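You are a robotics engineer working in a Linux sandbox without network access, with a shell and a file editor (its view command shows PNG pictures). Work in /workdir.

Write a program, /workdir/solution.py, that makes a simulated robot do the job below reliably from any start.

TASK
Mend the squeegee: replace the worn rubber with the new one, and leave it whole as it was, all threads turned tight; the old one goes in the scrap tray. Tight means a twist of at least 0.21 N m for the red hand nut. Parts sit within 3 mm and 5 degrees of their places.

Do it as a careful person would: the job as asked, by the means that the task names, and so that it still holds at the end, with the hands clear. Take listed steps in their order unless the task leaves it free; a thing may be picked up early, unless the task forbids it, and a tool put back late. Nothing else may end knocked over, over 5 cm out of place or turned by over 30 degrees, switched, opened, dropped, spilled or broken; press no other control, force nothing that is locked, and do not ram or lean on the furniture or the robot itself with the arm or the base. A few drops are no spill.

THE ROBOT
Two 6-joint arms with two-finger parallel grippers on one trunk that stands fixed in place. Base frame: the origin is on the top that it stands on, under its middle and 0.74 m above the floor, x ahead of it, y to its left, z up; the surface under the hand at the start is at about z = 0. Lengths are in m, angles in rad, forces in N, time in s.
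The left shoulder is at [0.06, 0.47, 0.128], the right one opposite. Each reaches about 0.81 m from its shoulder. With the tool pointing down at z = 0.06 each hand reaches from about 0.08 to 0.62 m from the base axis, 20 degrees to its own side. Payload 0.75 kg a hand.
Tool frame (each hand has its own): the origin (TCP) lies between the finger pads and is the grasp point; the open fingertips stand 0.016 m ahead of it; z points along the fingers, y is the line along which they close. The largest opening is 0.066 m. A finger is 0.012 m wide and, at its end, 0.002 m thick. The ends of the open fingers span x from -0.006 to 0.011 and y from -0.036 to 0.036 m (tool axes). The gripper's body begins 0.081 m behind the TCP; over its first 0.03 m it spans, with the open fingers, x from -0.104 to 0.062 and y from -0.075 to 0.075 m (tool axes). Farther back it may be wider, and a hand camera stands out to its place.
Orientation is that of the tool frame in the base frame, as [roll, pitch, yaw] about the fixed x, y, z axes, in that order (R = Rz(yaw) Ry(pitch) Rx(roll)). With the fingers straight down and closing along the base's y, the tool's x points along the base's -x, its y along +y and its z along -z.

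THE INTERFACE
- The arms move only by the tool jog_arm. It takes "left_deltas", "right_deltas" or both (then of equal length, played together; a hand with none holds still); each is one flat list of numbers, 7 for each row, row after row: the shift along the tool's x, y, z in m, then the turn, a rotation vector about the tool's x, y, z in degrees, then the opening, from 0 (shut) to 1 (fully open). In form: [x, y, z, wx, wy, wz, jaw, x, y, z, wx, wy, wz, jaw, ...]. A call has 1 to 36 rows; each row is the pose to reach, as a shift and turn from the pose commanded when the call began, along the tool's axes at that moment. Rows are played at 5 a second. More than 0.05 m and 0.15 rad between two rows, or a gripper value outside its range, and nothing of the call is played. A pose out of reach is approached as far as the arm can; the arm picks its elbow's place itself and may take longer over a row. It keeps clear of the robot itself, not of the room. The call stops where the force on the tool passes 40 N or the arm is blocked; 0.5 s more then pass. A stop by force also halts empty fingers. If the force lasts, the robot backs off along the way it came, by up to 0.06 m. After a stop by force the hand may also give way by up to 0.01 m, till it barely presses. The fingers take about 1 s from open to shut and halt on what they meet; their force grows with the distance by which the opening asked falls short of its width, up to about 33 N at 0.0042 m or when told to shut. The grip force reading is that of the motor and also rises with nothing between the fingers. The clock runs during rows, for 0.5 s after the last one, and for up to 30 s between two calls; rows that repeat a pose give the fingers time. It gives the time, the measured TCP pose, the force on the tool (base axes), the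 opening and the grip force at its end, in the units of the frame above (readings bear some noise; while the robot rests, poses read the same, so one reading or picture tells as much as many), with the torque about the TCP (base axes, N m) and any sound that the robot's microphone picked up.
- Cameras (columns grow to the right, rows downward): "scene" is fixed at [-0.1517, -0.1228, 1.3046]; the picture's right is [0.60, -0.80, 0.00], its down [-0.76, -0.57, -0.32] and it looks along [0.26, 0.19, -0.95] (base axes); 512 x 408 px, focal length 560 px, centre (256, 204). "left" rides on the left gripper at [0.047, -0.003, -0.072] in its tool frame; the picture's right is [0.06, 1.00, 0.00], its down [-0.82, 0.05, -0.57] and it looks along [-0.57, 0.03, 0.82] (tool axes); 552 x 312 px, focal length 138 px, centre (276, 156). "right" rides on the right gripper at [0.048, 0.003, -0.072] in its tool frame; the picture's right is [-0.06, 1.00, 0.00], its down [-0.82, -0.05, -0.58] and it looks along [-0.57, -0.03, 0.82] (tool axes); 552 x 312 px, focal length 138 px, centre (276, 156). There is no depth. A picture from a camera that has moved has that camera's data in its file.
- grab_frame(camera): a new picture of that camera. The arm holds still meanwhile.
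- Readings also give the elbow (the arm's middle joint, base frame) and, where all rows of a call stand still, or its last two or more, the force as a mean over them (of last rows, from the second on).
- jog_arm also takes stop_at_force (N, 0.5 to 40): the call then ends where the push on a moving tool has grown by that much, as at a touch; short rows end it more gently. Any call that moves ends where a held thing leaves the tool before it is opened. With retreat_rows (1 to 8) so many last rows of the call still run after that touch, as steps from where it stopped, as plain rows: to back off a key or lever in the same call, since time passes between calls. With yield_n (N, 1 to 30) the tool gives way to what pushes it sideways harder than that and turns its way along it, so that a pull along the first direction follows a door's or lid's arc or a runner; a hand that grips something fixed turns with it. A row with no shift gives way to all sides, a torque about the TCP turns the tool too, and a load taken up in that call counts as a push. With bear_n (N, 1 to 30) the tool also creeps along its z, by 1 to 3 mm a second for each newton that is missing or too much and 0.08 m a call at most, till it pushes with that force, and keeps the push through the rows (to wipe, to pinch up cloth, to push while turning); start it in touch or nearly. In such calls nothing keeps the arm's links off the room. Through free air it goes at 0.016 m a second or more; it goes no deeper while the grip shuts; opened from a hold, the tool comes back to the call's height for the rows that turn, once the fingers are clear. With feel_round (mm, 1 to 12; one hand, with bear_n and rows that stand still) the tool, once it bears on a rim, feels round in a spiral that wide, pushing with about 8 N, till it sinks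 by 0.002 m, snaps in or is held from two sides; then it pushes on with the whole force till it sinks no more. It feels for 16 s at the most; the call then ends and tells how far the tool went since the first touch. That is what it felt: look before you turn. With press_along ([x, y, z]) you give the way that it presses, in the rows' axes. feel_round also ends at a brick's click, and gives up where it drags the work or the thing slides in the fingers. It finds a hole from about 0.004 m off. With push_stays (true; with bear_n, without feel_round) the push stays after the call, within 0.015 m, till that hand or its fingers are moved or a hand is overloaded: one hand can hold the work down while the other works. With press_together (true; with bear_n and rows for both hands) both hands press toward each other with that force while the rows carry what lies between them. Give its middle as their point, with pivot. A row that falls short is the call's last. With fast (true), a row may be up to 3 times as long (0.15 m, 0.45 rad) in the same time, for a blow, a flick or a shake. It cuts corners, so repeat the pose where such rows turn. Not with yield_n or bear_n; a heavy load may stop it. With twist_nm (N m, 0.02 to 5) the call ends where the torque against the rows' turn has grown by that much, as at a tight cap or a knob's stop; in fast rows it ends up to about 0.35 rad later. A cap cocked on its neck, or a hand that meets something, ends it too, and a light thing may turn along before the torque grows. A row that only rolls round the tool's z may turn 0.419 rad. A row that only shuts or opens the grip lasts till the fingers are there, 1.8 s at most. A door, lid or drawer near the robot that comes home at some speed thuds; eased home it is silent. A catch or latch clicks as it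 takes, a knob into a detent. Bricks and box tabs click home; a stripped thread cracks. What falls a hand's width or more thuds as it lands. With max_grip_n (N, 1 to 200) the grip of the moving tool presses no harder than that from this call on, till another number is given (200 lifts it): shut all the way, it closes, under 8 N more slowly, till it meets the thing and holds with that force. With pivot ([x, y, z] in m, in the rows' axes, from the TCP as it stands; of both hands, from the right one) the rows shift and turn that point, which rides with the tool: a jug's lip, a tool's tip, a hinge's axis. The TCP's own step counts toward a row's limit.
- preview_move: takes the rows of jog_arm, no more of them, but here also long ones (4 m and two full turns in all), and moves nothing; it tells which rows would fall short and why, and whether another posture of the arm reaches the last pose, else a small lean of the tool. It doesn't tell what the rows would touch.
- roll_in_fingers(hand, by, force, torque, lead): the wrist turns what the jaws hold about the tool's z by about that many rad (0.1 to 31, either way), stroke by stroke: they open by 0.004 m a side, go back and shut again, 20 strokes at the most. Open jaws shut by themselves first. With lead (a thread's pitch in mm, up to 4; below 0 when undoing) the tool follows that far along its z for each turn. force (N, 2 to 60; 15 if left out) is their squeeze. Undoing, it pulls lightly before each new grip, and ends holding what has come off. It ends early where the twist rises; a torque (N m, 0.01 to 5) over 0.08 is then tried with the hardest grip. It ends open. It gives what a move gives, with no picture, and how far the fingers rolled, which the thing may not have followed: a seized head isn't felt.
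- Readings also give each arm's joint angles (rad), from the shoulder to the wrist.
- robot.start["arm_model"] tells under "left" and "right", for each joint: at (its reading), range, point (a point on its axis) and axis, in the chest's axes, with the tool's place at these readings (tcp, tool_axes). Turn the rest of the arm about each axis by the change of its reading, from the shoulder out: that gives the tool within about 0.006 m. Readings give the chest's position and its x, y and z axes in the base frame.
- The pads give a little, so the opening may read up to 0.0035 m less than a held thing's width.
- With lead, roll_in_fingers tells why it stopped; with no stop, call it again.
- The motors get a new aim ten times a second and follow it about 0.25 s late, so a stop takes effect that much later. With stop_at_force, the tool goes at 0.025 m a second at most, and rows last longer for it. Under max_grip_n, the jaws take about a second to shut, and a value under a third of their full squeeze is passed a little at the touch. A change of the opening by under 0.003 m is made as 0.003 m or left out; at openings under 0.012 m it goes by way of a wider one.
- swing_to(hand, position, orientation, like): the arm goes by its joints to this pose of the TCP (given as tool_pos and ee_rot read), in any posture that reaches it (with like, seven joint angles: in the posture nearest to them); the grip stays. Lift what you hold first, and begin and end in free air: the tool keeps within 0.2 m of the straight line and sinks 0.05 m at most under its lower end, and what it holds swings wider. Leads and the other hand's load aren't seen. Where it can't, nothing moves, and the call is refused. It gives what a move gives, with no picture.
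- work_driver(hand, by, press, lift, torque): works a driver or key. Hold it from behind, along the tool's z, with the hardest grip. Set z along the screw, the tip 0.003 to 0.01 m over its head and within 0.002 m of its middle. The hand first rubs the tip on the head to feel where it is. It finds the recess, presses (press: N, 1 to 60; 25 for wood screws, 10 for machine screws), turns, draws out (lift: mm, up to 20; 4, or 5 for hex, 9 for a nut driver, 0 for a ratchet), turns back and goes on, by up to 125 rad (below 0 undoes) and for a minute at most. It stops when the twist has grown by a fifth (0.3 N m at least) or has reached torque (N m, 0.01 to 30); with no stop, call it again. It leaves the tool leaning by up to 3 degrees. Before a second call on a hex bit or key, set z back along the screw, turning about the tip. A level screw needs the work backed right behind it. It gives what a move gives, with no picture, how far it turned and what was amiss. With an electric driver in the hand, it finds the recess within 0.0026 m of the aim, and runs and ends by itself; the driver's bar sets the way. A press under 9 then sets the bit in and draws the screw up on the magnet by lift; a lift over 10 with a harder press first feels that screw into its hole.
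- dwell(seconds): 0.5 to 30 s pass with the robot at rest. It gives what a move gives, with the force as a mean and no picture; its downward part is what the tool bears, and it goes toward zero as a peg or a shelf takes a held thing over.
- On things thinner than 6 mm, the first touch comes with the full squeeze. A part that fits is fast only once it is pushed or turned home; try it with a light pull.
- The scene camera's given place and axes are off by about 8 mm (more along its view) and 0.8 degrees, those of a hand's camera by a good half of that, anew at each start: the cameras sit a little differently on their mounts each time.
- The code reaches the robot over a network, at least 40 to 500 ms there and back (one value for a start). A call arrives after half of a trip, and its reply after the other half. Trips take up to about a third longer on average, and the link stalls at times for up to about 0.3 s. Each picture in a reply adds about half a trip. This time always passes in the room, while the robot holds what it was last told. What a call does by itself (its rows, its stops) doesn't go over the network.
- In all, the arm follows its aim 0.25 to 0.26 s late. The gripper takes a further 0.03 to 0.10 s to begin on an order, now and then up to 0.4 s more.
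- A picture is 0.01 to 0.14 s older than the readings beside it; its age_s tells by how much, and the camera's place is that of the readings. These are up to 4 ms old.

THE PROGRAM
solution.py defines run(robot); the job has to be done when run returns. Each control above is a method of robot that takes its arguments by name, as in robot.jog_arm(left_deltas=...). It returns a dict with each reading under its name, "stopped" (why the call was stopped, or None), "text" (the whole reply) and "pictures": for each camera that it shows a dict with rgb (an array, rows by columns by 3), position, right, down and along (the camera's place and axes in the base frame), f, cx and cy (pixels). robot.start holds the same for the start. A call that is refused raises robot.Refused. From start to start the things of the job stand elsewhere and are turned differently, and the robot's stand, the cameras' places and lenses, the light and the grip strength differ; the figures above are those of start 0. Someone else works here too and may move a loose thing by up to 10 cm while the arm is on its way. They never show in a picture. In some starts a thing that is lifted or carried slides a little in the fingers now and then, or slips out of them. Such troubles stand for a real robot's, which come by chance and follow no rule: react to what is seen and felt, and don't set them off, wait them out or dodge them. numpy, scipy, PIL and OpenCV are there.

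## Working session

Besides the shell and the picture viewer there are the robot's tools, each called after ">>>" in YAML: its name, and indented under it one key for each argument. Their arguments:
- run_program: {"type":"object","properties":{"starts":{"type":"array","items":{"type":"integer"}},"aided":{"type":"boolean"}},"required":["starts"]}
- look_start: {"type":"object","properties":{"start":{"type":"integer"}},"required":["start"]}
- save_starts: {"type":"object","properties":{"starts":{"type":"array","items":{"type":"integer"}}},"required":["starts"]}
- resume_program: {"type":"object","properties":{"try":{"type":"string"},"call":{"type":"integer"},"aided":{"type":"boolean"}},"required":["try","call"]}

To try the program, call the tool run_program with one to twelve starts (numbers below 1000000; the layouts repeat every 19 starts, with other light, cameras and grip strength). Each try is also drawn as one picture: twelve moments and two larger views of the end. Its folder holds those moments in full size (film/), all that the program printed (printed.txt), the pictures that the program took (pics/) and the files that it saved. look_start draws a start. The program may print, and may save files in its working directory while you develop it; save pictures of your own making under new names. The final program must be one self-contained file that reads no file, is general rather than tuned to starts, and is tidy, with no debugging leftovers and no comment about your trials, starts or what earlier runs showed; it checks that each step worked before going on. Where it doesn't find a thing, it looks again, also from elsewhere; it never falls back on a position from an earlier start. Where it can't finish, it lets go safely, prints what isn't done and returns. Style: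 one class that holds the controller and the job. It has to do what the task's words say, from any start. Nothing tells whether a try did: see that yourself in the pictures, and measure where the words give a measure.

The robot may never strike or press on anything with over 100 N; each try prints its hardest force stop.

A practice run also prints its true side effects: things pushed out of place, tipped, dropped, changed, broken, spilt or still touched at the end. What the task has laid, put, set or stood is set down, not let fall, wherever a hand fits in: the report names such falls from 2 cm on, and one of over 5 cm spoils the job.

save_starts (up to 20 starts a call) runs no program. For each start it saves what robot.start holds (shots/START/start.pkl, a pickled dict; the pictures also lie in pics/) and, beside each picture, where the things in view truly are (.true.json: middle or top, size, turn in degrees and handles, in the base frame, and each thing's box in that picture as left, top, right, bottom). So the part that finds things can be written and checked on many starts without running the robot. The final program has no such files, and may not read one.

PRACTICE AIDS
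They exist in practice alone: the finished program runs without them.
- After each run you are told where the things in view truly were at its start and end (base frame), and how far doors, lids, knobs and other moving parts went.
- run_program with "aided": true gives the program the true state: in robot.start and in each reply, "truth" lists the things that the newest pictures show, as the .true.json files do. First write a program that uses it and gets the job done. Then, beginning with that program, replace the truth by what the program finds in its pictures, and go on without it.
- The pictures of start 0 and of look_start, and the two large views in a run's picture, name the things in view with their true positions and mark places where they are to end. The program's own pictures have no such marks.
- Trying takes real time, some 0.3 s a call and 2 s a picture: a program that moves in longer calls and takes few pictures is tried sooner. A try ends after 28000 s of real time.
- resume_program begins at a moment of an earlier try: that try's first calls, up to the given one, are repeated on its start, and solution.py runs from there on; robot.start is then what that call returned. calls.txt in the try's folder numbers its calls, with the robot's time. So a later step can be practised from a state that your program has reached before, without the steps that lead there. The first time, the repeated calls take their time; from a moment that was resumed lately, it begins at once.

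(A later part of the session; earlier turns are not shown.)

View /workdir/tmp/v.png

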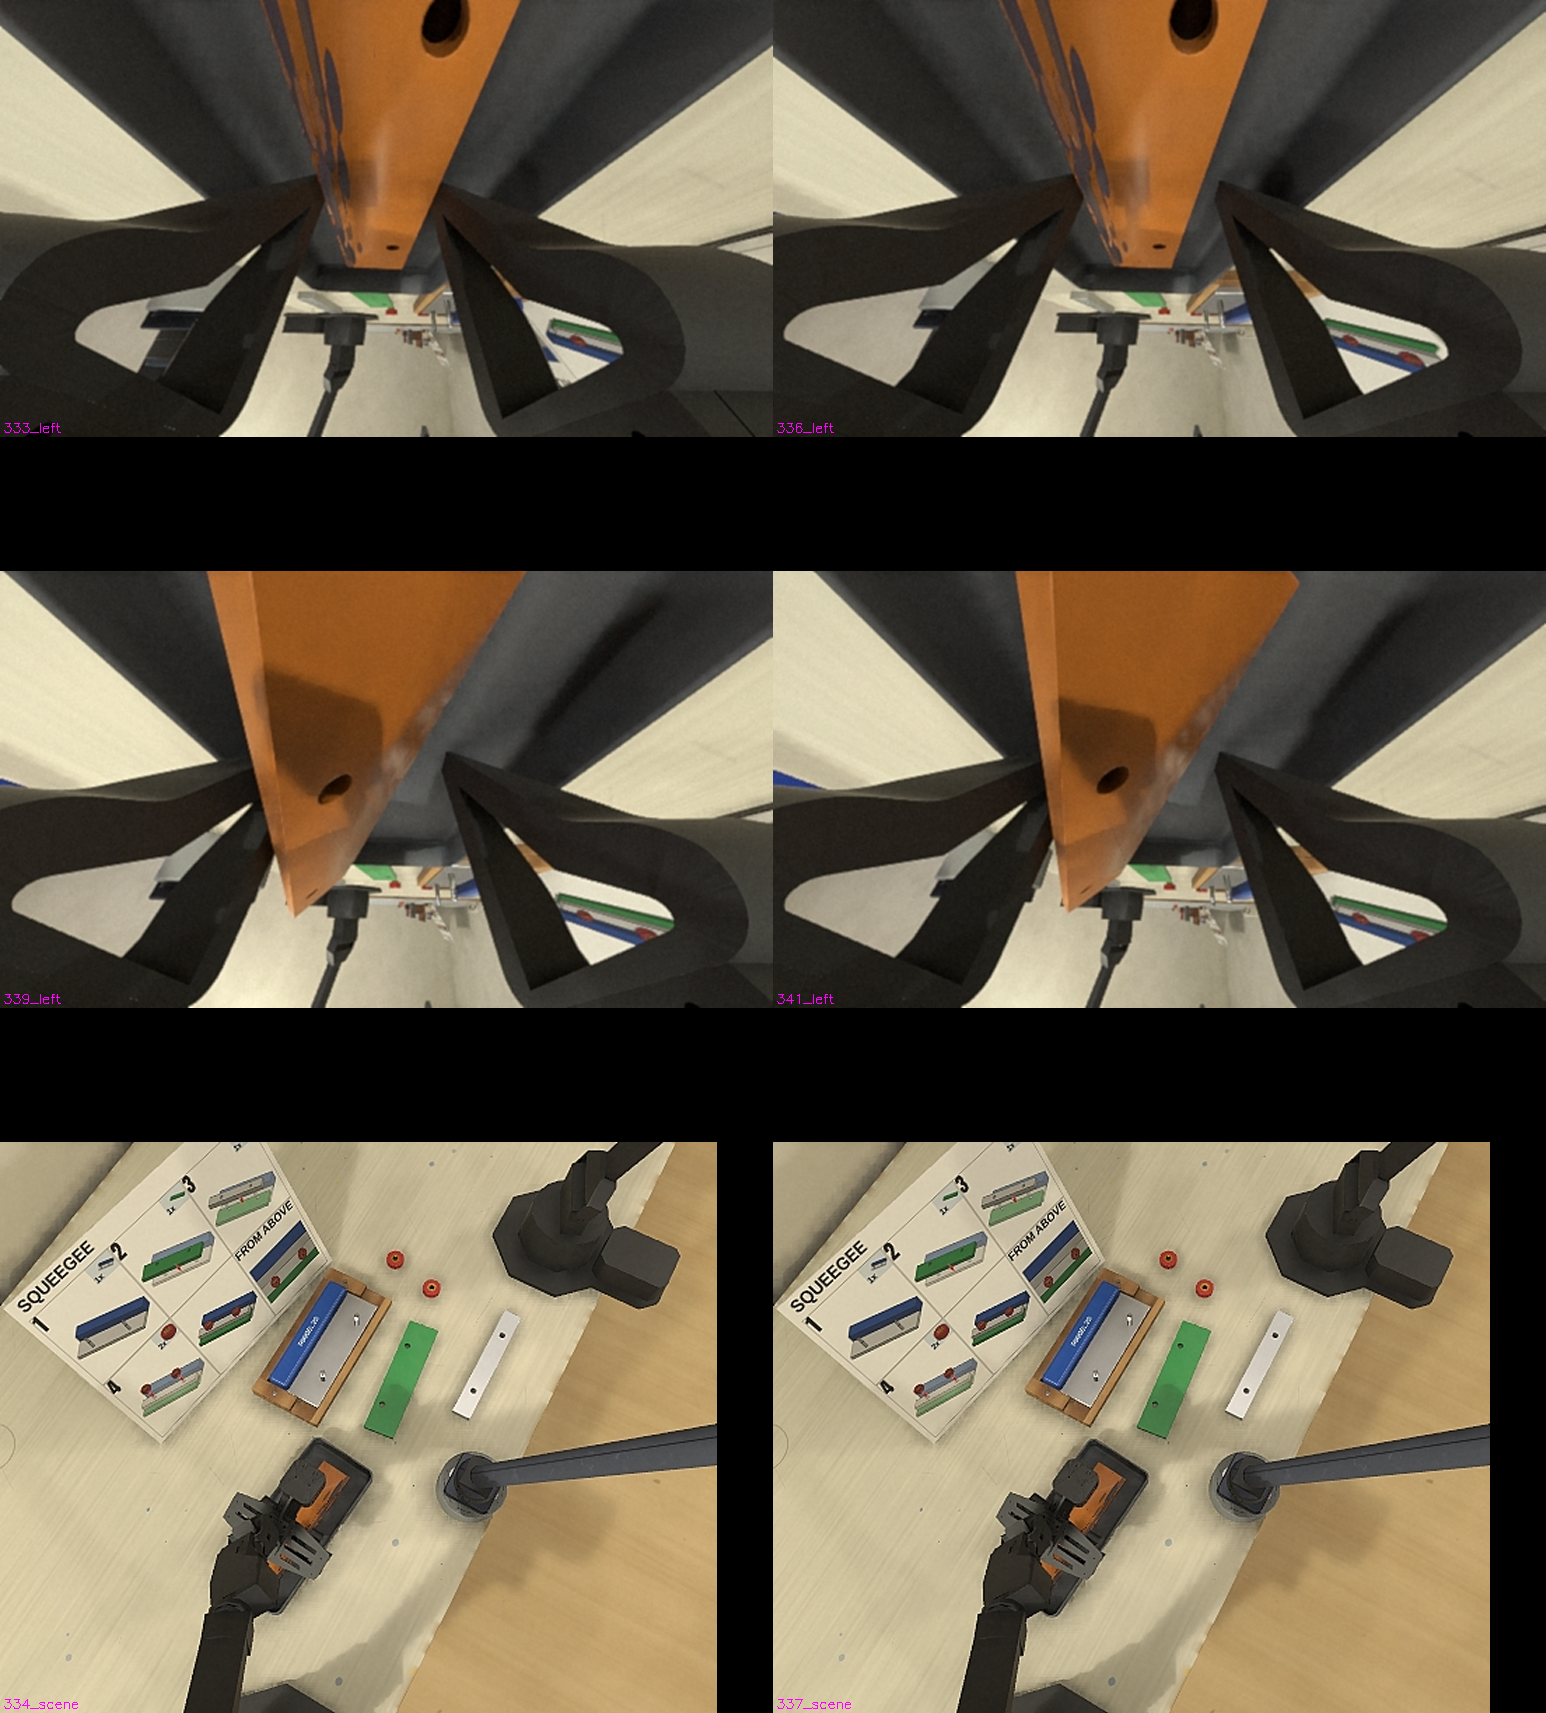

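```bash
cd /workdir && f() { grep -n -B$2 -A$3 "$4" runs/023_start$1/dev.txt | cut -c1-200; echo ======; }; f 8 8 14 "STOP"; f 13 12 50 "held thing left the tool; the commanded pose is now the measured one$" | head -90
```

```text
142-  #322 v071.1 r identify [-0.4 -0.1  0.2] [0.1 0.1 0. ] clamr 0.88/0.88 right 0.80/0.80 new r 0.97/0.96
143-  AT new rubber [ 327.3 -479.8    4.5] -141.0 ('true', [0.331, -0.478, 0.005], 129.0, 0)
144-  plan new rubber ('right', np.float64(-90.0), np.float64(-0.0))
145-  #325 v072.1 r still_there [-0.1 -0.  -0.2] [-0.1 -0.  -0. ] crade 0.83/0.75 hande 0.43/0.33 clamr 0.89/0.71 leftt 0.78/0.67 right 0.88/0.88 new r 0.98/0.93
146-  #329 v073.1 r still_there [0.1 0.1 0.3] [-0.1 -0.  -0. ] crade 0.83/0.71 clamr 0.86/0.62 leftt 0.68/0.67 right 0.88/0.87 new r 0.98/0.94
147-  #334 sink left -0.5 [-0.7 -0.4 -0.5] [-0.3  0.2 -0.1] [-0.2, -2.1, 2.6]
148-  #335 v074.1 r pick [ 0.2 -0.1 -0. ] [-0.1 -0.  -0. ] crade 0.85/0.78 hande 0.53/0.33 clamr 0.89/0.78 leftt 0.71/0.50 right 0.83/0.82 new r 0.98/0.95
149-  #337 v075.1 r pick [ 0.1  0.1 -0.3] [0.  0.1 0. ] clamr 0.89/0.75 leftt 0.67/0.67 right 0.69/0.67 new r 0.98/0.95
150:  #339 STOP stopped in row 10 (right hand): the held thing left the tool; the commanded pose is now the measured one
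151-  #339 t=658 FAIL ['put_on', 'bring', 'put', 'travel', 'step', 'play', 'send']
152-TROUBLE put on new rubber: the new rubber slipped out of the fingers
153-#340 t=660 STEP put_on new rubber
154-  #343 v076.1 r identify [-0.1 -0.   0.2] [-0.   0.1  0.1] crade 0.88/0.85 hande 0.64/0.60 clamr 0.95/0.90 right 0.69/0.67 new r 0.10/0.08
155-  #343 v076.2 r identify [-0.2 -0.   0.1] [0.  0.1 0.1] crade 0.88/0.85 hande 0.64/0.60 clamr 0.95/0.90 right 0.89/0.89 new r 0.78/0.61
156-  #343 v076.3 r identify [-0.1 -0.1  0.1] [0.  0.1 0.1] crade 0.88/0.85 hande 0.64/0.60 clamr 0.95/0.90 right 0.89/0.89 new r 0.97/0.96
157-  AT new rubber [ 269.7 -400.     4.5] -152.0 ('true', [0.273, -0.399, 0.005], 118.0, 0)
158-  plan new rubber ('right', np.float64(90.0), np.float64(-0.0))
159-  #346 v077.1 r still_there [ 0.1 -0.2 -0.4] [-0. -0. -0.] right 0.83/0.71 new r 0.98/0.93
160-  #350 v078.1 r still_there [ 0.1 -0.  -0.2] [-0. -0.  0.] new r 0.98/0.94
161-  #355 sink left -0.3 [-1.   0.4 -0.3] [ 0.  -0.1  0.1] [2.5, 2.4, 2.9]
162-  #356 v079.1 r pick [-0.1  0.  -0.1] [ 0. -0.  0.] new r 0.98/0.95
163-  #361 v080.1 r pick [ 0.1  0.  -0.2] [-0.1 -0.   0. ] new r 0.98/0.95
164-  #367 v081.1 r check_grasp [-0.4 -0.1 -0.1] [-0.1  0.1  0.1] crade 0.93/0.67 hande 0.96/0.60 clamr 0.96/0.80 trayy 0.72/0.62 new r 0.97/0.95
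--
222-  #553 v110.1 l see_nut [-0.1 -0.2  0.4] [-0.1 -0.1 -0.1] crade 0.89/0.62 hande 0.94/0.50 trayy 0.73/0.60 new r 0.89/0.67 clamr 0.92/0.86 leftt 0.91/0.88
223-    height 5.0 -0.13
224-  #565 v111.1 l see_nut [ 0.  -0.5  0. ] [ 0. -0.  0.] crade 0.92/0.80 hande 0.95/0.67 trayy 0.76/0.60 new r 0.91/0.75 clamr 0.89/0.83 leftt 0.95/0.94
225-    height 3.7 -0.14
226-  #574 v112.1 l see_nut [ 0.3 -0.7 -0.3] [ 0.1 -0.   0.1] crade 0.91/0.77 hande 0.95/0.71 trayy 0.75/0.62 new r 0.91/0.75 clamr 0.81/0.80 leftt 0.95/0.94
227-    height 2.5 -0.1
228-  #584 v113.1 l see_nut [-0.  -0.3  0. ] [ 0. -0.  0.] crade 0.92/0.82 hande 0.95/0.71 trayy 0.76/0.64 new r 0.91/0.75 clamr 0.87/0.83 leftt 0.95/0.94
229-    height 1.1 -0.14
230:  #594 STOP stopped in row 5 (left hand): the torque grew by the amount asked; the commanded pose is now the measured one
231-  #595 TIGHTEN drag 0.18 twist 0.46 last 0.46 steps 1
232-  #597 v114.1 l see_nut [ 0.2  0.1 -0.5] [0.  0.1 0.1] crade 0.95/0.94 hande 0.93/0.88 right 0.64/0.62 new r 0.94/0.88 clamr 0.94/0.88 leftt 0.95/0.94
233-    height -0.4 0.04
234-  #599 v115.1 l put_on [0.1 0.  0.2] [-0.1  0.  -0.1] crade 0.96/0.96 hande 0.90/0.83 right 0.82/0.75 new r 0.94/0.87 clamr 0.90/0.75 leftt 0.94/0.93
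235-  AT left nut [281.3 -44.2  48.4] -61.0 ('true', [0.281, -0.044, 0.049], -131.0, 0)
236-#599 t=1128 STEP put_on right nut
237-  #604 v116.1 r identify [ 0.1  0.3 -0. ] [ 0. -0.  0.] crade 0.94/0.93 hande 0.89/0.83 new r 0.83/0.82 clamr 0.20/0.00 right 0.90/0.89
238-  AT right nut [ 281.4 -299.3    8. ] 180.0 ('true', [0.284, -0.298, 0.008], -115.0, 0)
239-  plan right nut ('right', np.float64(-135.0), np.float64(-0.0))
240-  #607 v117.1 r still_there [-0.2  0.1 -0.2] [ 0.  0. -0.] crade 0.87/0.80 hande 0.86/0.67 trayy 0.62/0.50 new r 0.56/0.00 clamr 0.43/0.00 right 0.89/0.89
241-  #611 v118.1 r still_there [ 0.3 -0.2 -0.2] [-0.  0. -0.] crade 0.91/0.82 hande 0.50/0.00 right 0.94/0.94
242-  #616 sink left -1.5 [ 0.2 -0.2 -1.5] [-0.3 -0.4  0. ] [4.5, 0.3, 2.7]
243-  #617 v119.1 r pick [ 0.2 -0.  -0.1] [-0.  0. -0.] crade 0.92/0.83 hande 0.76/0.71 trayy 0.11/0.00 right 0.95/0.94
244-  #620 v120.1 r pick [0.2 0.  0. ] [ 0. -0. -0.] crade 0.90/0.83 hande 0.58/0.57 right 0.92/0.92
--
257-  #677 v126.1 r see_nut [0.  0.2 0.3] [-0.1 -0.1  0. ] crade 0.94/0.93 hande 0.96/0.93 new r 0.94/0.81 clamr 0.95/0.60 leftt 0.91/0.89 right 0.93/0.90
258-    height 4.4 -0.08
259-  #688 v127.1 r see_nut [-0.1  0.  -0.1] [ 0. -0. -0.] crade 0.94/0.93 hande 0.96/0.93 new r 0.95/0.89 clamr 0.96/0.60 leftt 0.88/0.84 right 0.94/0.93
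260-    height 3.3 -0.15
261-  #699 v128.1 r see_nut [-0.1  0.5  0.1] [-0. -0. -0.] crade 0.93/0.92 hande 0.96/0.93 new r 0.95/0.88 clamr 0.93/0.00 leftt 0.83/0.75 right 0.94/0.93
262-    height 2.6 -0.09
263-  #708 v129.1 r see_nut [ 0.2 -0.1 -0.1] [-0.1 -0.1 -0. ] crade 0.94/0.93 hande 0.96/0.93 new r 0.95/0.89 clamr 0.94/0.40 leftt 0.85/0.80 right 0.94/0.94
264-    height 1.3 -0.15
265:  #715 STOP stopped in row 4 (right hand): the torque grew by the amount asked; the commanded pose is now the measured one
266-  #719 TIGHTEN drag 0.13 twist 0.42 last 0.42 steps 4
267-  #721 v130.1 r see_nut [0.4 0.3 0.1] [0.1 0.1 0. ] crade 0.93/0.88 hande 0.84/0.60 new r 0.94/0.86 clamr 0.78/0.71 right 0.94/0.91
268-    height 0.2 0.09
269-  #723 v131.1 r put_on [0.2 0.2 0.3] [ 0.1 -0.  -0. ] crade 0.90/0.85 hande 0.91/0.50 new r 0.94/0.80 clamr 0.67/0.53 right 0.94/0.93
270-  AT right nut [ 278.7 -154.5   49.3] 179.0 ('true', [0.279, -0.154, 0.049], -133.0, 0)
271-#723 t=1355 STEP withdraw
272-The squeegee is mended.
======
23-  #43 v013.1 r identify [-1.1  0.4  0.2] [ 0.1  0.2 -0. ] crade 0.90/0.87 hande 0.91/0.67 wornr 0.84/0.60 clamr 0.55/0.00 leftt 0.88/0.86 right 0.88/0.85 new r 0.56/0.50 trayy 0.15/0.06
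24-  #43 v013.2 r identify [-1.3  0.4  0.1] [ 0.1  0.2 -0.1] crade 0.95/0.95 hande 0.94/0.86 wornr 0.90/0.78 clamr 0.90/0.75 leftt 0.88/0.86 right 0.88/0.85 new r 0.56/0.50 trayy 0.71/0.70
25-  #43 v013.3 r identify [-1.2  0.2  0.2] [ 0.2  0.3 -0.1] crade 0.95/0.95 hande 0.92/0.77 wornr 0.90/0.78 clamr 0.90/0.75 leftt 0.88/0.86 right 0.88/0.85 new r 0.56/0.50 trayy 0.46/0.33
26-  #43 v013.4 r identify [-1.2  0.4  0.1] [ 0.1  0.2 -0.1] crade 0.95/0.95 hande 0.94/0.86 wornr 0.90/0.78 clamr 0.90/0.75 leftt 0.88/0.86 right 0.88/0.85 new r 0.56/0.50 trayy 0.24/0.08
27-  #46 v014.1 l identify [-1.9  3.5  1.1] [ 0.4 -0.3 -0.3] crade 0.92/0.71 hande 0.50/0.50 wornr 0.88/0.88 clamr 0.83/0.82 leftt 0.84/0.80 trayy 0.94/0.91
28-  AT tray [332.4 343.9  15. ] 153.0 ('true', [0.325, 0.341, 0.015], -117.0, 0)
29-#46 t=94 STEP take_off left nut
30-  #50 v015.1 l see_nut [-0.7  0.2 -0.4] [-0.1  0.1 -0. ] crade 0.94/0.93 hande 0.96/0.92 wornr 0.95/0.82 clamr 0.96/0.60 leftt 0.92/0.88 right 0.91/0.90
31-    height -0.2 0.07
32-  #55 sink left -2.0 [ 0.1  0.4 -2. ] [ 0.1 -0.1  0.1] [1.6, -0.5, 2.8]
33-  #56 v016.1 l see_nut [-0.  -0.3 -0. ] [-0.1  0.1 -0.1] crade 0.93/0.92 hande 0.94/0.89 wornr 0.92/0.67 clamr 0.94/0.50 leftt 0.91/0.86 right 0.86/0.83
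34-    height 0.0 0.06
35:  #64 STOP stopped in row 3 (left hand): the held thing left the tool; the commanded pose is now the measured one
36-  #64 t=121 FAIL ['take_off', 'unscrew', 'clasp', 'close_on', 'jaws', 'send']
37:TROUBLE take off left nut: stopped in row 3 (left hand): the held thing left the tool; the commanded pose is now the measured one
38-#66 t=124 STEP take_off left nut
39-  #71 v017.1 l see_nut [-0.3 -0.3 -0.2] [-0.   0.1  0.1] crade 0.94/0.92 hande 0.96/0.91 wornr 0.95/0.85 clamr 0.96/0.60 leftt 0.92/0.89 right 0.91/0.90
40-    height 1.2 0.06
41-  #78 sink left -1.7 [-0.  -0.7 -1.7] [0.  0.2 0.2] [-5.5, 9.8, -0.2]
42-  #79 v018.1 l see_nut [-0.2 -0.2  0.1] [ 0. -0.  0.] crade 0.93/0.93 hande 0.92/0.79 wornr 0.93/0.67 clamr 0.96/0.60 leftt 0.94/0.93 right 0.89/0.83
43-    height 1.2 -0.07
44-  #84 v019.1 l see_nut [ 0.2 -0.1 -0.1] [ 0. -0.  0.] crade 0.92/0.33 hande 0.95/0.00 wornr 0.89/0.71 clamr 0.91/0.67 leftt 0.92/0.89 trayy 0.62/0.57
45-    height 2.0 -0.17
46-  #87 v020.1 l see_nut [-0.2 -0.3 -0. ] [-0.   0.1  0.1] crade 0.93/0.93 hande 0.94/0.86 wornr 0.94/0.78 clamr 0.96/0.50 leftt 0.93/0.90 right 0.90/0.85
47-    height 2.3 0.11
48-  #92 v021.1 l see_nut [-0.3  0.3  0. ] [0.  0.  0.1] crade 0.92/0.50 hande 0.95/0.00 wornr 0.91/0.67 clamr 0.91/0.71 leftt 0.92/0.89 trayy 0.77/0.75
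49-    height 3.1 -0.08
50-  #95 v022.1 l see_nut [-0.1 -0.2 -0.1] [-0.1  0.1 -0.1] crade 0.93/0.92 hande 0.90/0.84 wornr 0.92/0.80 clamr 0.96/0.60 leftt 0.94/0.93 right 0.89/0.83
51-    height 3.3 0.1
52-  #99 v023.1 l see_nut [ 0.7 -0.1 -0.6] [-0.  0.  0.] crade 0.92/0.33 hande 0.94/0.33 wornr 0.85/0.67 clamr 0.91/0.71 leftt 0.92/0.89 trayy 0.82/0.75
53-    height 4.2 -0.15
54-  #102 v024.1 l see_nut [-0.4 -0.2  0.3] [-0.   0.1  0. ] crade 0.92/0.89 hande 0.90/0.78 wornr 0.92/0.71 clamr 0.96/0.60 leftt 0.94/0.93 right 0.90/0.88
55-    height 4.4 0.06
56-  #108 v025.1 l see_nut [ 0.3  0.1 -0.2] [ 0. -0.  0.] crade 0.92/0.33 hande 0.95/0.50 wornr 0.88/0.71 clamr 0.91/0.67 leftt 0.92/0.89 trayy 0.77/0.75
57-    height 5.1 -0.14
58-  #111 v026.1 l see_nut [-0.2 -0.1  0. ] [0. 0. 0.] crade 0.93/0.93 hande 0.93/0.86 wornr 0.92/0.71 clamr 0.95/0.60 leftt 0.94/0.93 right 0.92/0.92
59-    height 5.5 0.1
60-  #121 v027.1 l see_nut [ 0.2  0.1 -0.3] [0. 0. 0.] crade 0.92/0.33 hande 0.94/0.33 wornr 0.90/0.71 clamr 0.90/0.67 leftt 0.92/0.89 trayy 0.68/0.64
61-    height 6.3 -0.12
62-  #124 v028.1 l see_nut [-0.4 -0.  -0.1] [0.  0.1 0. ] crade 0.93/0.93 hande 0.94/0.86 wornr 0.92/0.71 clamr 0.96/0.50 leftt 0.95/0.94 right 0.85/0.81
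63-    height 6.6 0.07
64-  #128 v029.1 l see_nut [-0.5 -0.3  1. ] [-0.1 -0.1 -0.1] crade 0.92/0.33 hande 0.96/0.33 wornr 0.90/0.71 clamr 0.91/0.67 leftt 0.71/0.70 trayy 0.77/0.75
65-    height 7.6 -0.13
66-  #131 v030.1 l see_nut [-0.2  0.2 -0.1] [ 0.  -0.1 -0.2] crade 0.93/0.92 hande 0.95/0.88 wornr 0.94/0.85 clamr 0.95/0.50 leftt 0.30/0.22 right 0.94/0.94
67-  #131 t=238 FAIL ['take_off', 'unscrew', 'clasp', 'see_nut', 'see_nut']
68-TROUBLE take off left nut: the left nut is not on its stud
69-#132 t=240 STEP take_off left nut
70-  #136 v031.1 l identify [-0.6  0.1  0.1] [-0.   0.   0.1] crade 0.96/0.96 hande 0.96/0.89 wornr 0.86/0.62 clamr 0.89/0.82 right 0.89/0.88 new r 0.79/0.78 leftt 0.52/0.48
71-  #136 v031.2 l identify [-0.5  0.3  0. ] [-0.1  0.   0.1] crade 0.96/0.96 hande 0.91/0.78 wornr 0.86/0.62 clamr 0.90/0.82 right 0.89/0.88 new r 0.79/0.78 leftt 0.00/0.00
72-  #136 v031.3 l identify [-0.5  0.3  0. ] [-0.1  0.   0.1] crade 0.96/0.96 hande 0.91/0.78 wornr 0.86/0.62 clamr 0.90/0.82 right 0.89/0.88 new r 0.79/0.78 leftt 0.00/0.00
73-  #138 v032.1 l identify [-0.5  0.5  0.4] [-0.1  0.   0.1] crade 0.96/0.96 hande 0.94/0.85 wornr 0.88/0.75 clamr 0.90/0.80 right 0.88/0.86 new r 0.76/0.75 leftt 0.61/0.53
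74-  #138 v032.2 l identify [-0.5  0.5  0.4] [-0.1  0.   0.1] crade 0.96/0.96 hande 0.90/0.77 wornr 0.88/0.75 clamr 0.91/0.80 right 0.88/0.86 new r 0.76/0.75 leftt 0.00/0.00
75-  #138 v032.3 l identify [-0.5  0.5  0.4] [-0.1  0.   0.1] crade 0.96/0.96 hande 0.90/0.77 wornr 0.88/0.75 clamr 0.91/0.80 right 0.88/0.86 new r 0.76/0.75 leftt 0.00/0.00
76-  #140 v033.1 l identify [-0.7  0.7  0.7] [-0.1  0.   0.3] crade 0.96/0.96 hande 0.94/0.91 wornr 0.86/0.85 clamr 0.79/0.60 right 0.88/0.86 new r 0.97/0.95 trayy 0.96/0.96 leftt 0.56/0.45
77-  #140 v033.2 l identify [-0.8  0.7  0.8] [-0.1  0.   0.3] crade 0.96/0.96 hande 0.93/0.88 wornr 0.86/0.85 clamr 0.79/0.60 right 0.88/0.86 new r 0.97/0.95 trayy 0.96/0.96 leftt 0.00/0.00
78-  #142 v034.1 l identify [-0.4  0.2  0.2] [-0.   0.   0.1] crade 0.96/0.96 hande 0.96/0.93 wornr 0.88/0.78 clamr 0.92/0.88 right 0.85/0.84 new r 0.76/0.75 leftt 0.70/0.70
79-  AT left nut [285.4  63.4  56.7] -0.0 ('true', [0.281, 0.062, 0.054], 38.0, 49)
80-  #144 v035.1 l identify [0.2 0.3 0.1] [-0. -0. -0.] crade 0.96/0.96 hande 0.96/0.93 wornr 0.88/0.78 clamr 0.92/0.87 right 0.88/0.85 new r 0.76/0.75 leftt 0.80/0.72
81-  AT left nut [285.3  63.   56.7] -0.0 ('true', [0.281, 0.062, 0.054], 38.0, 49)
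82-  plan left nut ('left', np.float64(-45.0), np.float64(-0.0))
83-  #147 v036.1 l still_there [-0.  -0.6 -0. ] [-0.1  0.  -0. ] crade 0.83/0.65 hande 0.95/0.89 wornr 0.88/0.82 clamr 0.85/0.83 trayy 0.85/0.84 leftt 0.58/0.54
84-  #151 v037.1 l still_there [ 0.1 -0.2  0. ] [-0.  0. -0.] crade 0.82/0.62 hande 0.91/0.85 wornr 0.86/0.73 clamr 0.86/0.86 trayy 0.87/0.86 leftt 0.64/0.62
85-  #156 sink left 0.5 [ 0.4 -1.1  0.5] [-0.3 -0.1 -0.1] [-0.3, -1.4, 3.7]
86-  #157 v038.1 l pick [-0.2 -0.2 -0.1] [-0.   0.  -0.1] crade 0.94/0.88 hande 0.88/0.82 wornr 0.87/0.85 clamr 0.87/0.86 trayy 0.76/0.67 leftt 0.61/0.52
87-  #160 v039.1 l pick [ 0.2 -0.1 -0.2] [-0.  0.  0.] crade 0.94/0.89 hande 0.85/0.83 wornr 0.81/0.77 clamr 0.84/0.81 trayy 0.76/0.60 leftt 0.60/0.50
======
```

```bash
cd /workdir && f() { grep -n -B$2 -A$3 "$4" runs/023_start$1/dev.txt | cut -c1-200; echo ======; }; f 14 8 16 "STOP.*held"; f 14 22 12 "TROUBLE put on left"; f 16 12 3 "TROUBLE put on new" | head -40; f 18 8 8 SLID
```

```text
149-  #372 v076.1 l identify [-0.4 -0.2 -0. ] [-0.1  0.1  0.1] crade 0.89/0.86 hande 0.91/0.76 leftt 0.88/0.85 trayy 0.66/0.42 new r 0.88/0.82 clamr 0.96/0.94
150-  AT clamp bar [160.2   0.8   6. ] 0.0 ('true', [0.162, -0.003, 0.006], -89.0, 0)
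151-  plan clamp bar ('right', np.float64(90.0), np.float64(-0.0))
152-  #378 v077.1 r still_there [-0.4  0.1 -0.1] [0.1 0.  0.1] crade 0.96/0.94 hande 0.91/0.80 trayy 0.72/0.54 new r 0.96/0.91 clamr 0.97/0.92
153-  #382 v078.1 r still_there [ 0.3  0.2 -0.3] [-0.  0.  0.] crade 0.84/0.75 hande 0.84/0.78 new r 0.96/0.93 clamr 0.96/0.92
154-  #386 sink left 0.1 [ 0.8 -0.7  0.1] [-0.2  0.2 -0.1] [-0.3, 2.2, 2.9]
155-  #387 v079.1 r pick [ 0.1 -0.1  0.1] [-0.1  0.   0.1] crade 0.83/0.71 hande 0.77/0.72 trayy 0.25/0.20 new r 0.94/0.80 clamr 0.96/0.94
156-  #390 v080.1 r pick [ 0.   0.2 -0.2] [-0.  0.  0.] crade 0.76/0.74 hande 0.69/0.61 trayy 0.08/0.00 new r 0.94/0.88 clamr 0.95/0.94
157:  #391 STOP stopped in row 4 (right hand): the held thing left the tool; the commanded pose is now the measured one
158-  #391 t=642 FAIL ['put_on', 'bring', 'pick', 'take', 'rise', 'step', 'play', 'send']
159-TROUBLE put on clamp bar: the clamp bar slipped out of the fingers
160-#392 t=644 STEP put_on clamp bar
161-  #395 v081.1 r identify [0.  0.1 0. ] [ 0. -0. -0.] crade 0.92/0.88 hande 0.92/0.89 leftt 0.92/0.90 trayy 0.71/0.50 new r 0.81/0.75 clamr 0.40/0.22
162-  #395 v081.2 r identify [0.  0.2 0.1] [ 0.  -0.  -0.1] crade 0.92/0.88 hande 0.92/0.89 leftt 0.92/0.90 trayy 0.71/0.50 new r 0.81/0.75 clamr 0.96/0.94
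163-  AT clamp bar [161.1  -0.2   6. ] -0.0 ('true', [0.163, -0.005, 0.006], -90.0, 0)
164-  plan clamp bar ('right', np.float64(90.0), np.float64(-0.0))
165-  #398 v082.1 r still_there [-0.4  0.3  0. ] [0. 0. 0.] crade 0.95/0.95 hande 0.90/0.76 trayy 0.68/0.57 new r 0.95/0.91 clamr 0.96/0.88
166-  #402 v083.1 r still_there [ 0.2  0.  -0.3] [-0. -0.  0.] crade 0.92/0.60 hande 0.78/0.69 trayy 0.25/0.00 new r 0.96/0.93 clamr 0.95/0.92
167-  #406 sink left -0.2 [-0.1  0.6 -0.2] [ 0.1 -0.1  0.2] [0.3, 1.6, 4.2]
168-  #407 v084.1 r pick [ 0.3  0.2 -0.1] [-0.1  0.1  0.1] crade 0.87/0.71 hande 0.76/0.70 trayy 0.23/0.20 new r 0.94/0.80 clamr 0.97/0.94
169-  #409 v085.1 r pick [0.1 0.2 0. ] [-0.  0.  0.] crade 0.78/0.76 hande 0.72/0.67 trayy 0.15/0.00 new r 0.94/0.86 clamr 0.95/0.94
170-  #413 v086.1 r check_grasp [0.2 0.1 0.1] [0.1 0.1 0. ] crade 0.93/0.67 hande 0.96/0.33 leftt 0.89/0.84 trayy 0.62/0.39 new r 0.91/0.00 clamr 0.77/0.54
171-  #413 v086.2 r check_grasp [0.2 0.1 0.1] [0.1 0.1 0. ] crade 0.93/0.67 hande 0.96/0.33 leftt 0.89/0.84 trayy 0.59/0.39 new r 0.91/0.00 clamr 0.91/0.86
172-  #416 v087.1 r check_grasp [ 0.4 -0.2  0.1] [-0. -0. -0.] crade 0.93/0.71 hande 0.96/0.50 leftt 0.93/0.90 trayy 0.49/0.20 new r 0.90/0.33 clamr 0.97/0.94
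173-  #421 sink left -1.4 [ 0.4 -0.1 -1.4] [-0.2 -0.1 -0.3] [0.8, 1.1, 1.8]
======
173-  #421 sink left -1.4 [ 0.4 -0.1 -1.4] [-0.2 -0.1 -0.3] [0.8, 1.1, 1.8]
174-  #425 sink left -0.3 [ 0.6  0.2 -0.3] [-0.2  0.1  0.2] [0.8, 0.7, 2.3]
175-  #429 sink left 0.0 [0.4 0.5 0. ] [-0.1  0.1  0.1] [-3.0, -2.1, 9.9]
176-  #432 v088.1 r put_on [0.1 0.2 0.1] [ 0.1  0.1 -0.1] crade 0.91/0.73 hande 0.90/0.72 leftt 0.91/0.89 trayy 0.41/0.35 new r 0.84/0.00 clamr 0.91/0.69
177-  AT clamp bar [278.  -96.2  34.5] 0.0 ('true', [0.28, -0.101, 0.035], -89.0, 0)
178-#432 t=701 STEP put_on left nut
179-  #435 v089.1 r identify [ 0.  -0.1  0.4] [ 0.1 -0.1  0. ] crade 0.90/0.83 hande 0.81/0.64 trayy 0.56/0.55 clamr 0.70/0.18 leftt 0.90/0.89
180-  AT left nut [  80.6 -138.     8. ] -180.0 ('true', [0.084, -0.144, 0.008], -111.0, 0)
181-  plan left nut ('right', np.float64(-135.0), np.float64(-0.0))
182-  #438 v090.1 r still_there [-0.7 -0.2 -0.2] [-0.   0.   0.1] crade 0.93/0.85 hande 0.72/0.67 right 0.89/0.85 trayy 0.45/0.41 new r 0.83/0.25 clamr 0.88/0.50 leftt 0.90/0.89
183-  #442 v091.1 r still_there [-0.1 -0.2 -0. ] [-0.1  0.1 -0. ] crade 0.93/0.80 hande 0.73/0.71 right 0.89/0.87 trayy 0.30/0.10 new r 0.81/0.57 clamr 0.83/0.60 leftt 0.86/0.86
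184-  #446 sink left -0.3 [-0.1 -3.2 -0.3] [-0.1 -0.1  0.1] [0.4, 2.5, 3.3]
185-  #447 v092.1 r pick [ 0.   0.1 -0.4] [-0.   0.1  0. ] crade 0.93/0.82 hande 0.57/0.44 right 0.91/0.90 trayy 0.43/0.00 new r 0.85/0.60 clamr 0.68/0.20 leftt 0.90/0.86
186-  #453 v093.1 r pick [ 0.1 -0.2  0.1] [ 0. -0.  0.] crade 0.89/0.73 hande 0.60/0.56 right 0.89/0.88 trayy 0.16/0.13 new r 0.65/0.00 clamr 0.55/0.40 leftt 0.89/0.88
187-  #456 v094.1 r check_grasp [0.4 1.1 0.1] [ 0.  -0.1 -0.1] crade 0.96/0.95 hande 0.94/0.90 new r 0.85/0.20 clamr 0.84/0.57 leftt 0.91/0.91
188-  #460 v095.1 r check_grasp [-0.1  0.3  0.1] [0. 0. 0.] crade 0.96/0.95 hande 0.95/0.89 trayy 0.25/0.25 new r 0.84/0.20 clamr 0.85/0.57 leftt 0.87/0.83
189-  #476 sink left 0.5 [0.1 1.2 0.5] [-0.1  0.1  0.1] [2.8, 8.9, 3.0]
190-  #480 v096.1 r see_nut [-0.1  0.   0.4] [-0.1 -0.1 -0. ] crade 0.95/0.95 hande 0.81/0.75 trayy 0.05/0.00 new r 0.72/0.12 clamr 0.89/0.87 leftt 0.92/0.89
191-    height 7.5 -0.09
192-  #487 sink left -0.2 [-0.1  0.2 -0.2] [ 0.  -0.2  0. ] [3.4, 4.9, 13.3]
193-  #491 v097.1 r see_nut [ 0.7  0.1 -1. ] [-0.1 -0.   0.1] crade 0.93/0.90 hande 0.75/0.68 trayy 0.27/0.11 new r 0.71/0.00 clamr 0.53/0.51 leftt 0.12/0.05
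194-  #491 t=783 FAIL ['put_on', 'screw', 'clasp', 'see_nut', 'see_nut']
195:TROUBLE put on left nut: the left nut is not on its stud
196-#492 t=785 STEP put_on left nut
197-  #496 v098.1 r identify [0.2 0.5 0.4] [ 0.2 -0.   0. ] crade 0.95/0.92 hande 0.61/0.58 trayy 0.33/0.07 new r 0.86/0.14 clamr 0.93/0.78 leftt 0.88/0.87
198-  AT left nut [278.  -43.2  56.5] 179.0 ('true', [0.28, -0.046, 0.055], -96.0, 0)
199-  plan left nut ('right', np.float64(-135.0), np.float64(-0.0))
200-  #499 v099.1 r still_there [-0.1  0.3  0.2] [ 0.1 -0.   0.1] crade 0.96/0.96 hande 0.96/0.89 trayy 0.05/0.05 new r 0.92/0.25 clamr 0.86/0.75 leftt 0.93/0.91
201-  #505 v100.1 r still_there [0.3 0.1 0.2] [ 0. -0.  0.] crade 0.96/0.95 hande 0.96/0.88 trayy 0.09/0.00 new r 0.88/0.25 clamr 0.84/0.60 leftt 0.94/0.93
202-  #510 sink left -0.2 [ 0.4  0.2 -0.2] [ 0.  -0.   0.1] [1.8, 0.9, 3.2]
203-  #511 v101.1 r pick [ 0.1  0.2 -0. ] [ 0. -0.  0.] crade 0.96/0.95 hande 0.93/0.90 trayy 0.17/0.14 new r 0.92/0.50 clamr 0.85/0.64 leftt 0.93/0.92
204-  #513 v102.1 r pick [0.  0.2 0. ] [-0. -0.  0.] crade 0.96/0.95 hande 0.91/0.83 trayy 0.38/0.33 new r 0.89/0.38 clamr 0.87/0.38 leftt 0.91/0.91
205-  #515 v103.1 r take [ 0.1  0.1 -0.2] [ 0.   0.  -0.1] crade 0.87/0.81 hande 0.90/0.80 trayy 0.23/0.22 new r 0.94/0.75 clamr 0.78/0.62 leftt 0.91/0.91
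206-  #519 v104.1 r check_grasp [-0.7  0.4 -0. ] [-0. -0. -0.] crade 0.44/0.36 hande 0.14/0.11 trayy 0.17/0.12 new r 0.18/0.00 clamr 0.53/0.40 leftt 0.91/0.91
207-  #522 v105.1 r check_grasp [-0.3  0.3 -0.2] [-0.1 -0.1  0.1] crade 0.50/0.25 hande 0.23/0.16 trayy 0.23/0.20 new r 0.89/0.29 clamr 0.42/0.29 leftt 0.91/0.91
======
135-  AT new rubber [ 218.9 -274.3    4.5] -43.0 ('true', [0.223, -0.274, 0.005], -132.0, 0)
136-  plan new rubber ('right', np.float64(90.0), np.float64(-0.0))
137-  #314 v068.1 r still_there [-0.2 -0.3  0.7] [-0.   0.1 -0.1] crade 0.85/0.75 hande 0.12/0.00 right 0.84/0.83 new r 0.93/0.76
138-  #318 v069.1 r still_there [ 0.6 -0.4 -0.7] [-0.1  0.  -0.1] crade 0.85/0.75 hande 0.50/0.33 trayy 0.35/0.35 new r 0.94/0.81
139-  #324 sink left 0.5 [-0.6 -0.4  0.5] [-0.2  0.1 -0.5] [-2.9, 1.1, 17.7]
140-  #325 v070.1 r pick [ 0.1 -0.2  0. ] [-0.  -0.  -0.1] crade 0.81/0.75 hande 0.30/0.19 new r 0.94/0.85
141-  #327 v071.1 r pick [-0.2  0.1 -0.2] [ 0.  -0.1 -0.1] crade 0.64/0.33 hande 0.09/0.08 trayy 0.04/0.00 new r 0.92/0.84
142-  #332 v072.1 r check_grasp [ 0.  -0.4  0.1] [0.1 0.  0.1] crade 0.93/0.67 hande 0.91/0.50 clamr 0.71/0.45 trayy 0.44/0.38 new r 0.87/0.50
143-  #332 v072.2 r check_grasp [ 0.  -0.4  0.1] [0.1 0.  0.1] crade 0.93/0.67 hande 0.89/0.50 clamr 0.71/0.45 trayy 0.44/0.38 new r 0.87/0.50
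144-  #332 v072.3 r check_grasp [ 0.  -0.4  0.1] [0.1 0.  0.1] crade 0.93/0.67 hande 0.89/0.50 clamr 0.71/0.45 trayy 0.44/0.38 new r 0.86/0.49
145-  #332 v072.4 r check_grasp [ 0.  -0.4  0.1] [0.1 0.  0.1] crade 0.93/0.67 hande 0.89/0.50 clamr 0.73/0.45 trayy 0.43/0.38 new r 0.86/0.49
146-  #332 t=582 FAIL ['put_on', 'bring', 'put', 'check_grasp', 'check_grasp']
147:TROUBLE put on new rubber: the new rubber cannot be made out in the fingers
148-  #356 sink left 0.5 [0.1 0.1 0.5] [-0.  -0.1  0.2] [-0.9, 0.7, 18.3]
149-#358 t=619 STEP put_on new rubber
150-  #361 v073.1 r identify [ 0.  -0.2  0.6] [0.  0.1 0. ] crade 0.94/0.92 hande 0.85/0.85 leftt 0.45/0.43 new r 0.97/0.96
151-  AT new rubber [ 248.7 -240.8    5.1] 0.0 ('true', [0.253, -0.24, 0.005], -89.0, 0)
152-  plan new rubber ('right', np.float64(90.0), np.float64(-0.0))
153-  #364 v074.1 r still_there [-0.  -0.8  0.2] [-0.1  0.1  0. ] crade 0.89/0.86 hande 0.91/0.87 clamr 0.86/0.75 leftt 0.47/0.00 trayy 0.31/0.21 new r 0.92/0.66
154-  #370 v075.1 r still_there [ 0.1 -0.9  0.4] [-0.1  0.1 -0. ] crade 0.90/0.90 hande 0.89/0.87 clamr 0.75/0.71 leftt 0.10/0.00 trayy 0.39/0.38 new r 0.92/0.68
155-  #377 sink left 0.8 [-0.3  0.1  0.8] [ 0.   0.1 -0. ] [-1.4, -0.1, 18.9]
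156-  #378 v076.1 r pick [ 0.2 -0.9 -0.2] [-0.1  0.1 -0. ] crade 0.91/0.88 hande 0.79/0.75 clamr 0.63/0.62 leftt 0.33/0.00 trayy 0.33/0.27 new r 0.93/0.79
157-  #380 v077.1 r pick [ 0.2 -0.2 -0.2] [0. 0. 0.] crade 0.90/0.87 hande 0.79/0.74 clamr 0.69/0.60 trayy 0.33/0.27 new r 0.91/0.74
158-  #383 v078.1 r check_grasp [ 0.2 -0.3  0.1] [ 0.1 -0.1  0.2] crade 0.93/0.71 hande 0.90/0.25 clamr 0.71/0.36 trayy 0.39/0.35 new r 0.85/0.50
159-  #383 v078.2 r check_grasp [ 0.2 -0.3  0.1] [ 0.1 -0.1  0.2] crade 0.93/0.71 hande 0.90/0.25 clamr 0.71/0.36 trayy 0.39/0.35 new r 0.85/0.50
160-  #383 v078.3 r check_grasp [ 0.2 -0.3  0.1] [ 0.1 -0.1  0.2] crade 0.93/0.71 hande 0.92/0.25 clamr 0.73/0.36 trayy 0.39/0.35 new r 0.85/0.50
161-  #383 v078.4 r check_grasp [ 0.2 -0.3  0.1] [ 0.1 -0.1  0.2] crade 0.93/0.71 hande 0.89/0.25 clamr 0.73/0.36 trayy 0.40/0.35 new r 0.85/0.49
162-  #383 t=656 FAIL ['put_on', 'bring', 'put', 'check_grasp', 'check_grasp']
163:TROUBLE put on new rubber: the new rubber cannot be made out in the fingers
164-  #401 sink left 0.6 [-0.3  0.4  0.6] [-0.  -0.3 -0.4] [-1.8, -1.0, 19.8]
165-#403 t=685 STEP put_on new rubber
166-  #406 v079.1 r identify [-0.1 -0.2  0.4] [-0.   0.1  0. ] crade 0.88/0.85 hande 0.83/0.79 leftt 0.20/0.20 new r 0.97/0.96
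--
171-  #420 sink left 0.9 [0.4 0.7 0.9] [-0.1 -0.4  0.5] [1.7, 0.4, 13.3]
172-  #421 v082.1 r pick [ 0.3 -0.6  0. ] [-0.  0. -0.] crade 0.91/0.89 hande 0.85/0.79 clamr 0.65/0.60 trayy 0.36/0.30 new r 0.94/0.85
173-  #423 v083.1 r pick [ 0.4 -0.3 -0.5] [0.  0.  0.1] crade 0.89/0.88 hande 0.77/0.70 clamr 0.73/0.60 leftt 0.20/0.00 trayy 0.15/0.00 new r 0.91/0.77
174-  #426 v084.1 r check_grasp [ 0.2 -0.2  0.1] [ 0.2 -0.1  0.1] crade 0.93/0.67 hande 0.91/0.57 clamr 0.75/0.36 trayy 0.44/0.37 new r 0.86/0.51
175-  #426 v084.2 r check_grasp [ 0.2 -0.2  0.1] [ 0.2 -0.1  0.1] crade 0.93/0.67 hande 0.92/0.57 clamr 0.72/0.36 trayy 0.44/0.37 new r 0.85/0.49
176-  #426 v084.3 r check_grasp [ 0.2 -0.1  0.1] [ 0.2 -0.1  0.1] crade 0.93/0.67 hande 0.91/0.57 clamr 0.74/0.36 trayy 0.44/0.37 new r 0.86/0.51
177-  #426 v084.4 r check_grasp [ 0.2 -0.2  0.1] [ 0.2 -0.1  0.1] crade 0.93/0.67 hande 0.90/0.57 clamr 0.72/0.36 trayy 0.41/0.34 new r 0.86/0.49
140-  AT new rubber [ 181.2 -299.9    4.5] -29.0 ('true', [0.18, -0.298, 0.005], -119.0, 0)
141-  plan new rubber ('right', np.float64(90.0), np.float64(-0.0))
142-  #329 v071.1 r still_there [-0.6 -0.6 -0.3] [-0.1  0.1  0. ] crade 0.94/0.90 hande 0.95/0.94 right 0.83/0.77 trayy 0.21/0.14 new r 0.97/0.93
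143-  #332 v072.1 r still_there [-0.3 -0.1 -0.5] [-0.   0.   0.1] crade 0.91/0.86 hande 0.91/0.90 right 0.87/0.75 trayy 0.24/0.00 new r 0.96/0.89
144-  #337 sink left -0.1 [-0.5  0.3 -0.1] [-0.1  0.2  0.4] [0.0, 2.1, 10.0]
145-  #338 v073.1 r pick [-0.1 -0.3 -0.4] [0.  0.  0.1] crade 0.89/0.82 hande 0.93/0.90 right 0.88/0.80 trayy 0.38/0.00 new r 0.96/0.93
146-  #340 v074.1 r pick [-0.5  0.2 -0.1] [ 0.   0.  -0.1] crade 0.88/0.83 hande 0.89/0.88 right 0.75/0.71 new r 0.96/0.90
147-  #345 v075.1 r check_grasp [-0.   0.7  0.1] [ 0.2  0.1 -0.1] crade 0.93/0.60 hande 0.95/0.50 clamr 0.95/0.79 trayy 0.69/0.65 new r 0.93/0.83
148:  #345 SLID new rubber [-1.8  0.1  0.1] [ -0.3 -19.9  -0.1]
149-  #349 v076.1 r check_grasp [ 0.4 -0.4  0.4] [-0.1  0.1 -0. ] crade 0.93/0.75 hande 0.91/0.72 clamr 0.93/0.60 trayy 0.11/0.00 new r 0.96/0.87
150-  #360 sink left -1.0 [-0.5 -0.6 -1. ] [-0.  -0.  -0.2] [8.1, 24.4, -1.6]
151-  #364 sink left 0.2 [ 0.2 -1.   0.2] [-0.2  0.1 -0. ] [0.5, 2.1, 2.4]
152-  #367 sink left 0.4 [ 0.1 -0.7  0.4] [-0.1 -0.3 -0.1] [4.3, 11.6, 11.6]
153-  #370 v077.1 r put_on [0.2 0.1 0.8] [ 0.   0.1 -0.1] crade 0.95/0.93 hande 0.95/0.90 clamr 0.92/0.60 trayy 0.15/0.14 new r 0.98/0.95
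154-  AT new rubber [268.3  -0.1  23.7] 0.0 ('true', [0.268, 0.0, 0.025], -90.0, 0)
155-#371 t=597 STEP put_on clamp bar
156-  #375 v078.1 r identify [0.1 0.1 0.5] [ 0.1  0.1 -0.2] crade 0.71/0.67 hande 0.85/0.74 leftt 0.93/0.91 trayy 0.48/0.05 new r 0.89/0.50 clamr 0.93/0.88
======
```

```bash
cd /workdir && python3 replay.py 1.5 2 023_start13:29 023_start13:30 023_start14:97 023_start14:104 023_start16:72 023_start16:71 023_start14:100 023_start18:75 | cut -c1-200
```

```text
023_start13:29 128 {'cradle': (0.92, 0.33), 'handle': (0.96, 0.33), 'worn rubber': (0.9, 0.71), 'clamp bar': (0.91, 0.67), 'left nut': (0.73, 0.7), 'tray': (0.77, 0.75)}
023_start13:30 131 {'cradle': (0.93, 0.92), 'handle': (0.95, 0.92), 'worn rubber': (0.93, 0.86), 'clamp bar': (0.95, 0.5), 'left nut': (0.21, 0.14), 'right nut': (0.93, 0.9)}
023_start14:97 491 {'cradle': (0.93, 0.9), 'handle': (0.75, 0.68), 'tray': (0.31, 0.13), 'new rubber': (0.71, 0.0), 'clamp bar': (0.53, 0.51), 'left nut': (0.17, 0.05)}
023_start14:104 519 {'cradle': (0.44, 0.36), 'handle': (0.14, 0.11), 'tray': (0.17, 0.12), 'new rubber': (0.17, 0.0), 'clamp bar': (0.62, 0.4), 'left nut': (0.91, 0.91)}
023_start16:72 332 {'cradle': (0.93, 0.67), 'handle': (0.89, 0.5), 'clamp bar': (0.73, 0.45), 'tray': (0.44, 0.38), 'new rubber': (0.87, 0.5)}
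023_start16:71 327 {'cradle': (0.69, 0.33), 'handle': (0.09, 0.08), 'tray': (0.04, 0.0), 'new rubber': (0.93, 0.84)}
023_start14:100 505 {'cradle': (0.96, 0.95), 'handle': (0.96, 0.88), 'tray': (0.14, 0.08), 'new rubber': (0.88, 0.25), 'clamp bar': (0.84, 0.5), 'left nut': (0.94, 0.93)}
023_start18:75 345 {'cradle': (0.93, 0.6), 'handle': (0.96, 0.6), 'clamp bar': (0.95, 0.79), 'tray': (0.69, 0.65), 'new rubber': (0.93, 0.83)}
```

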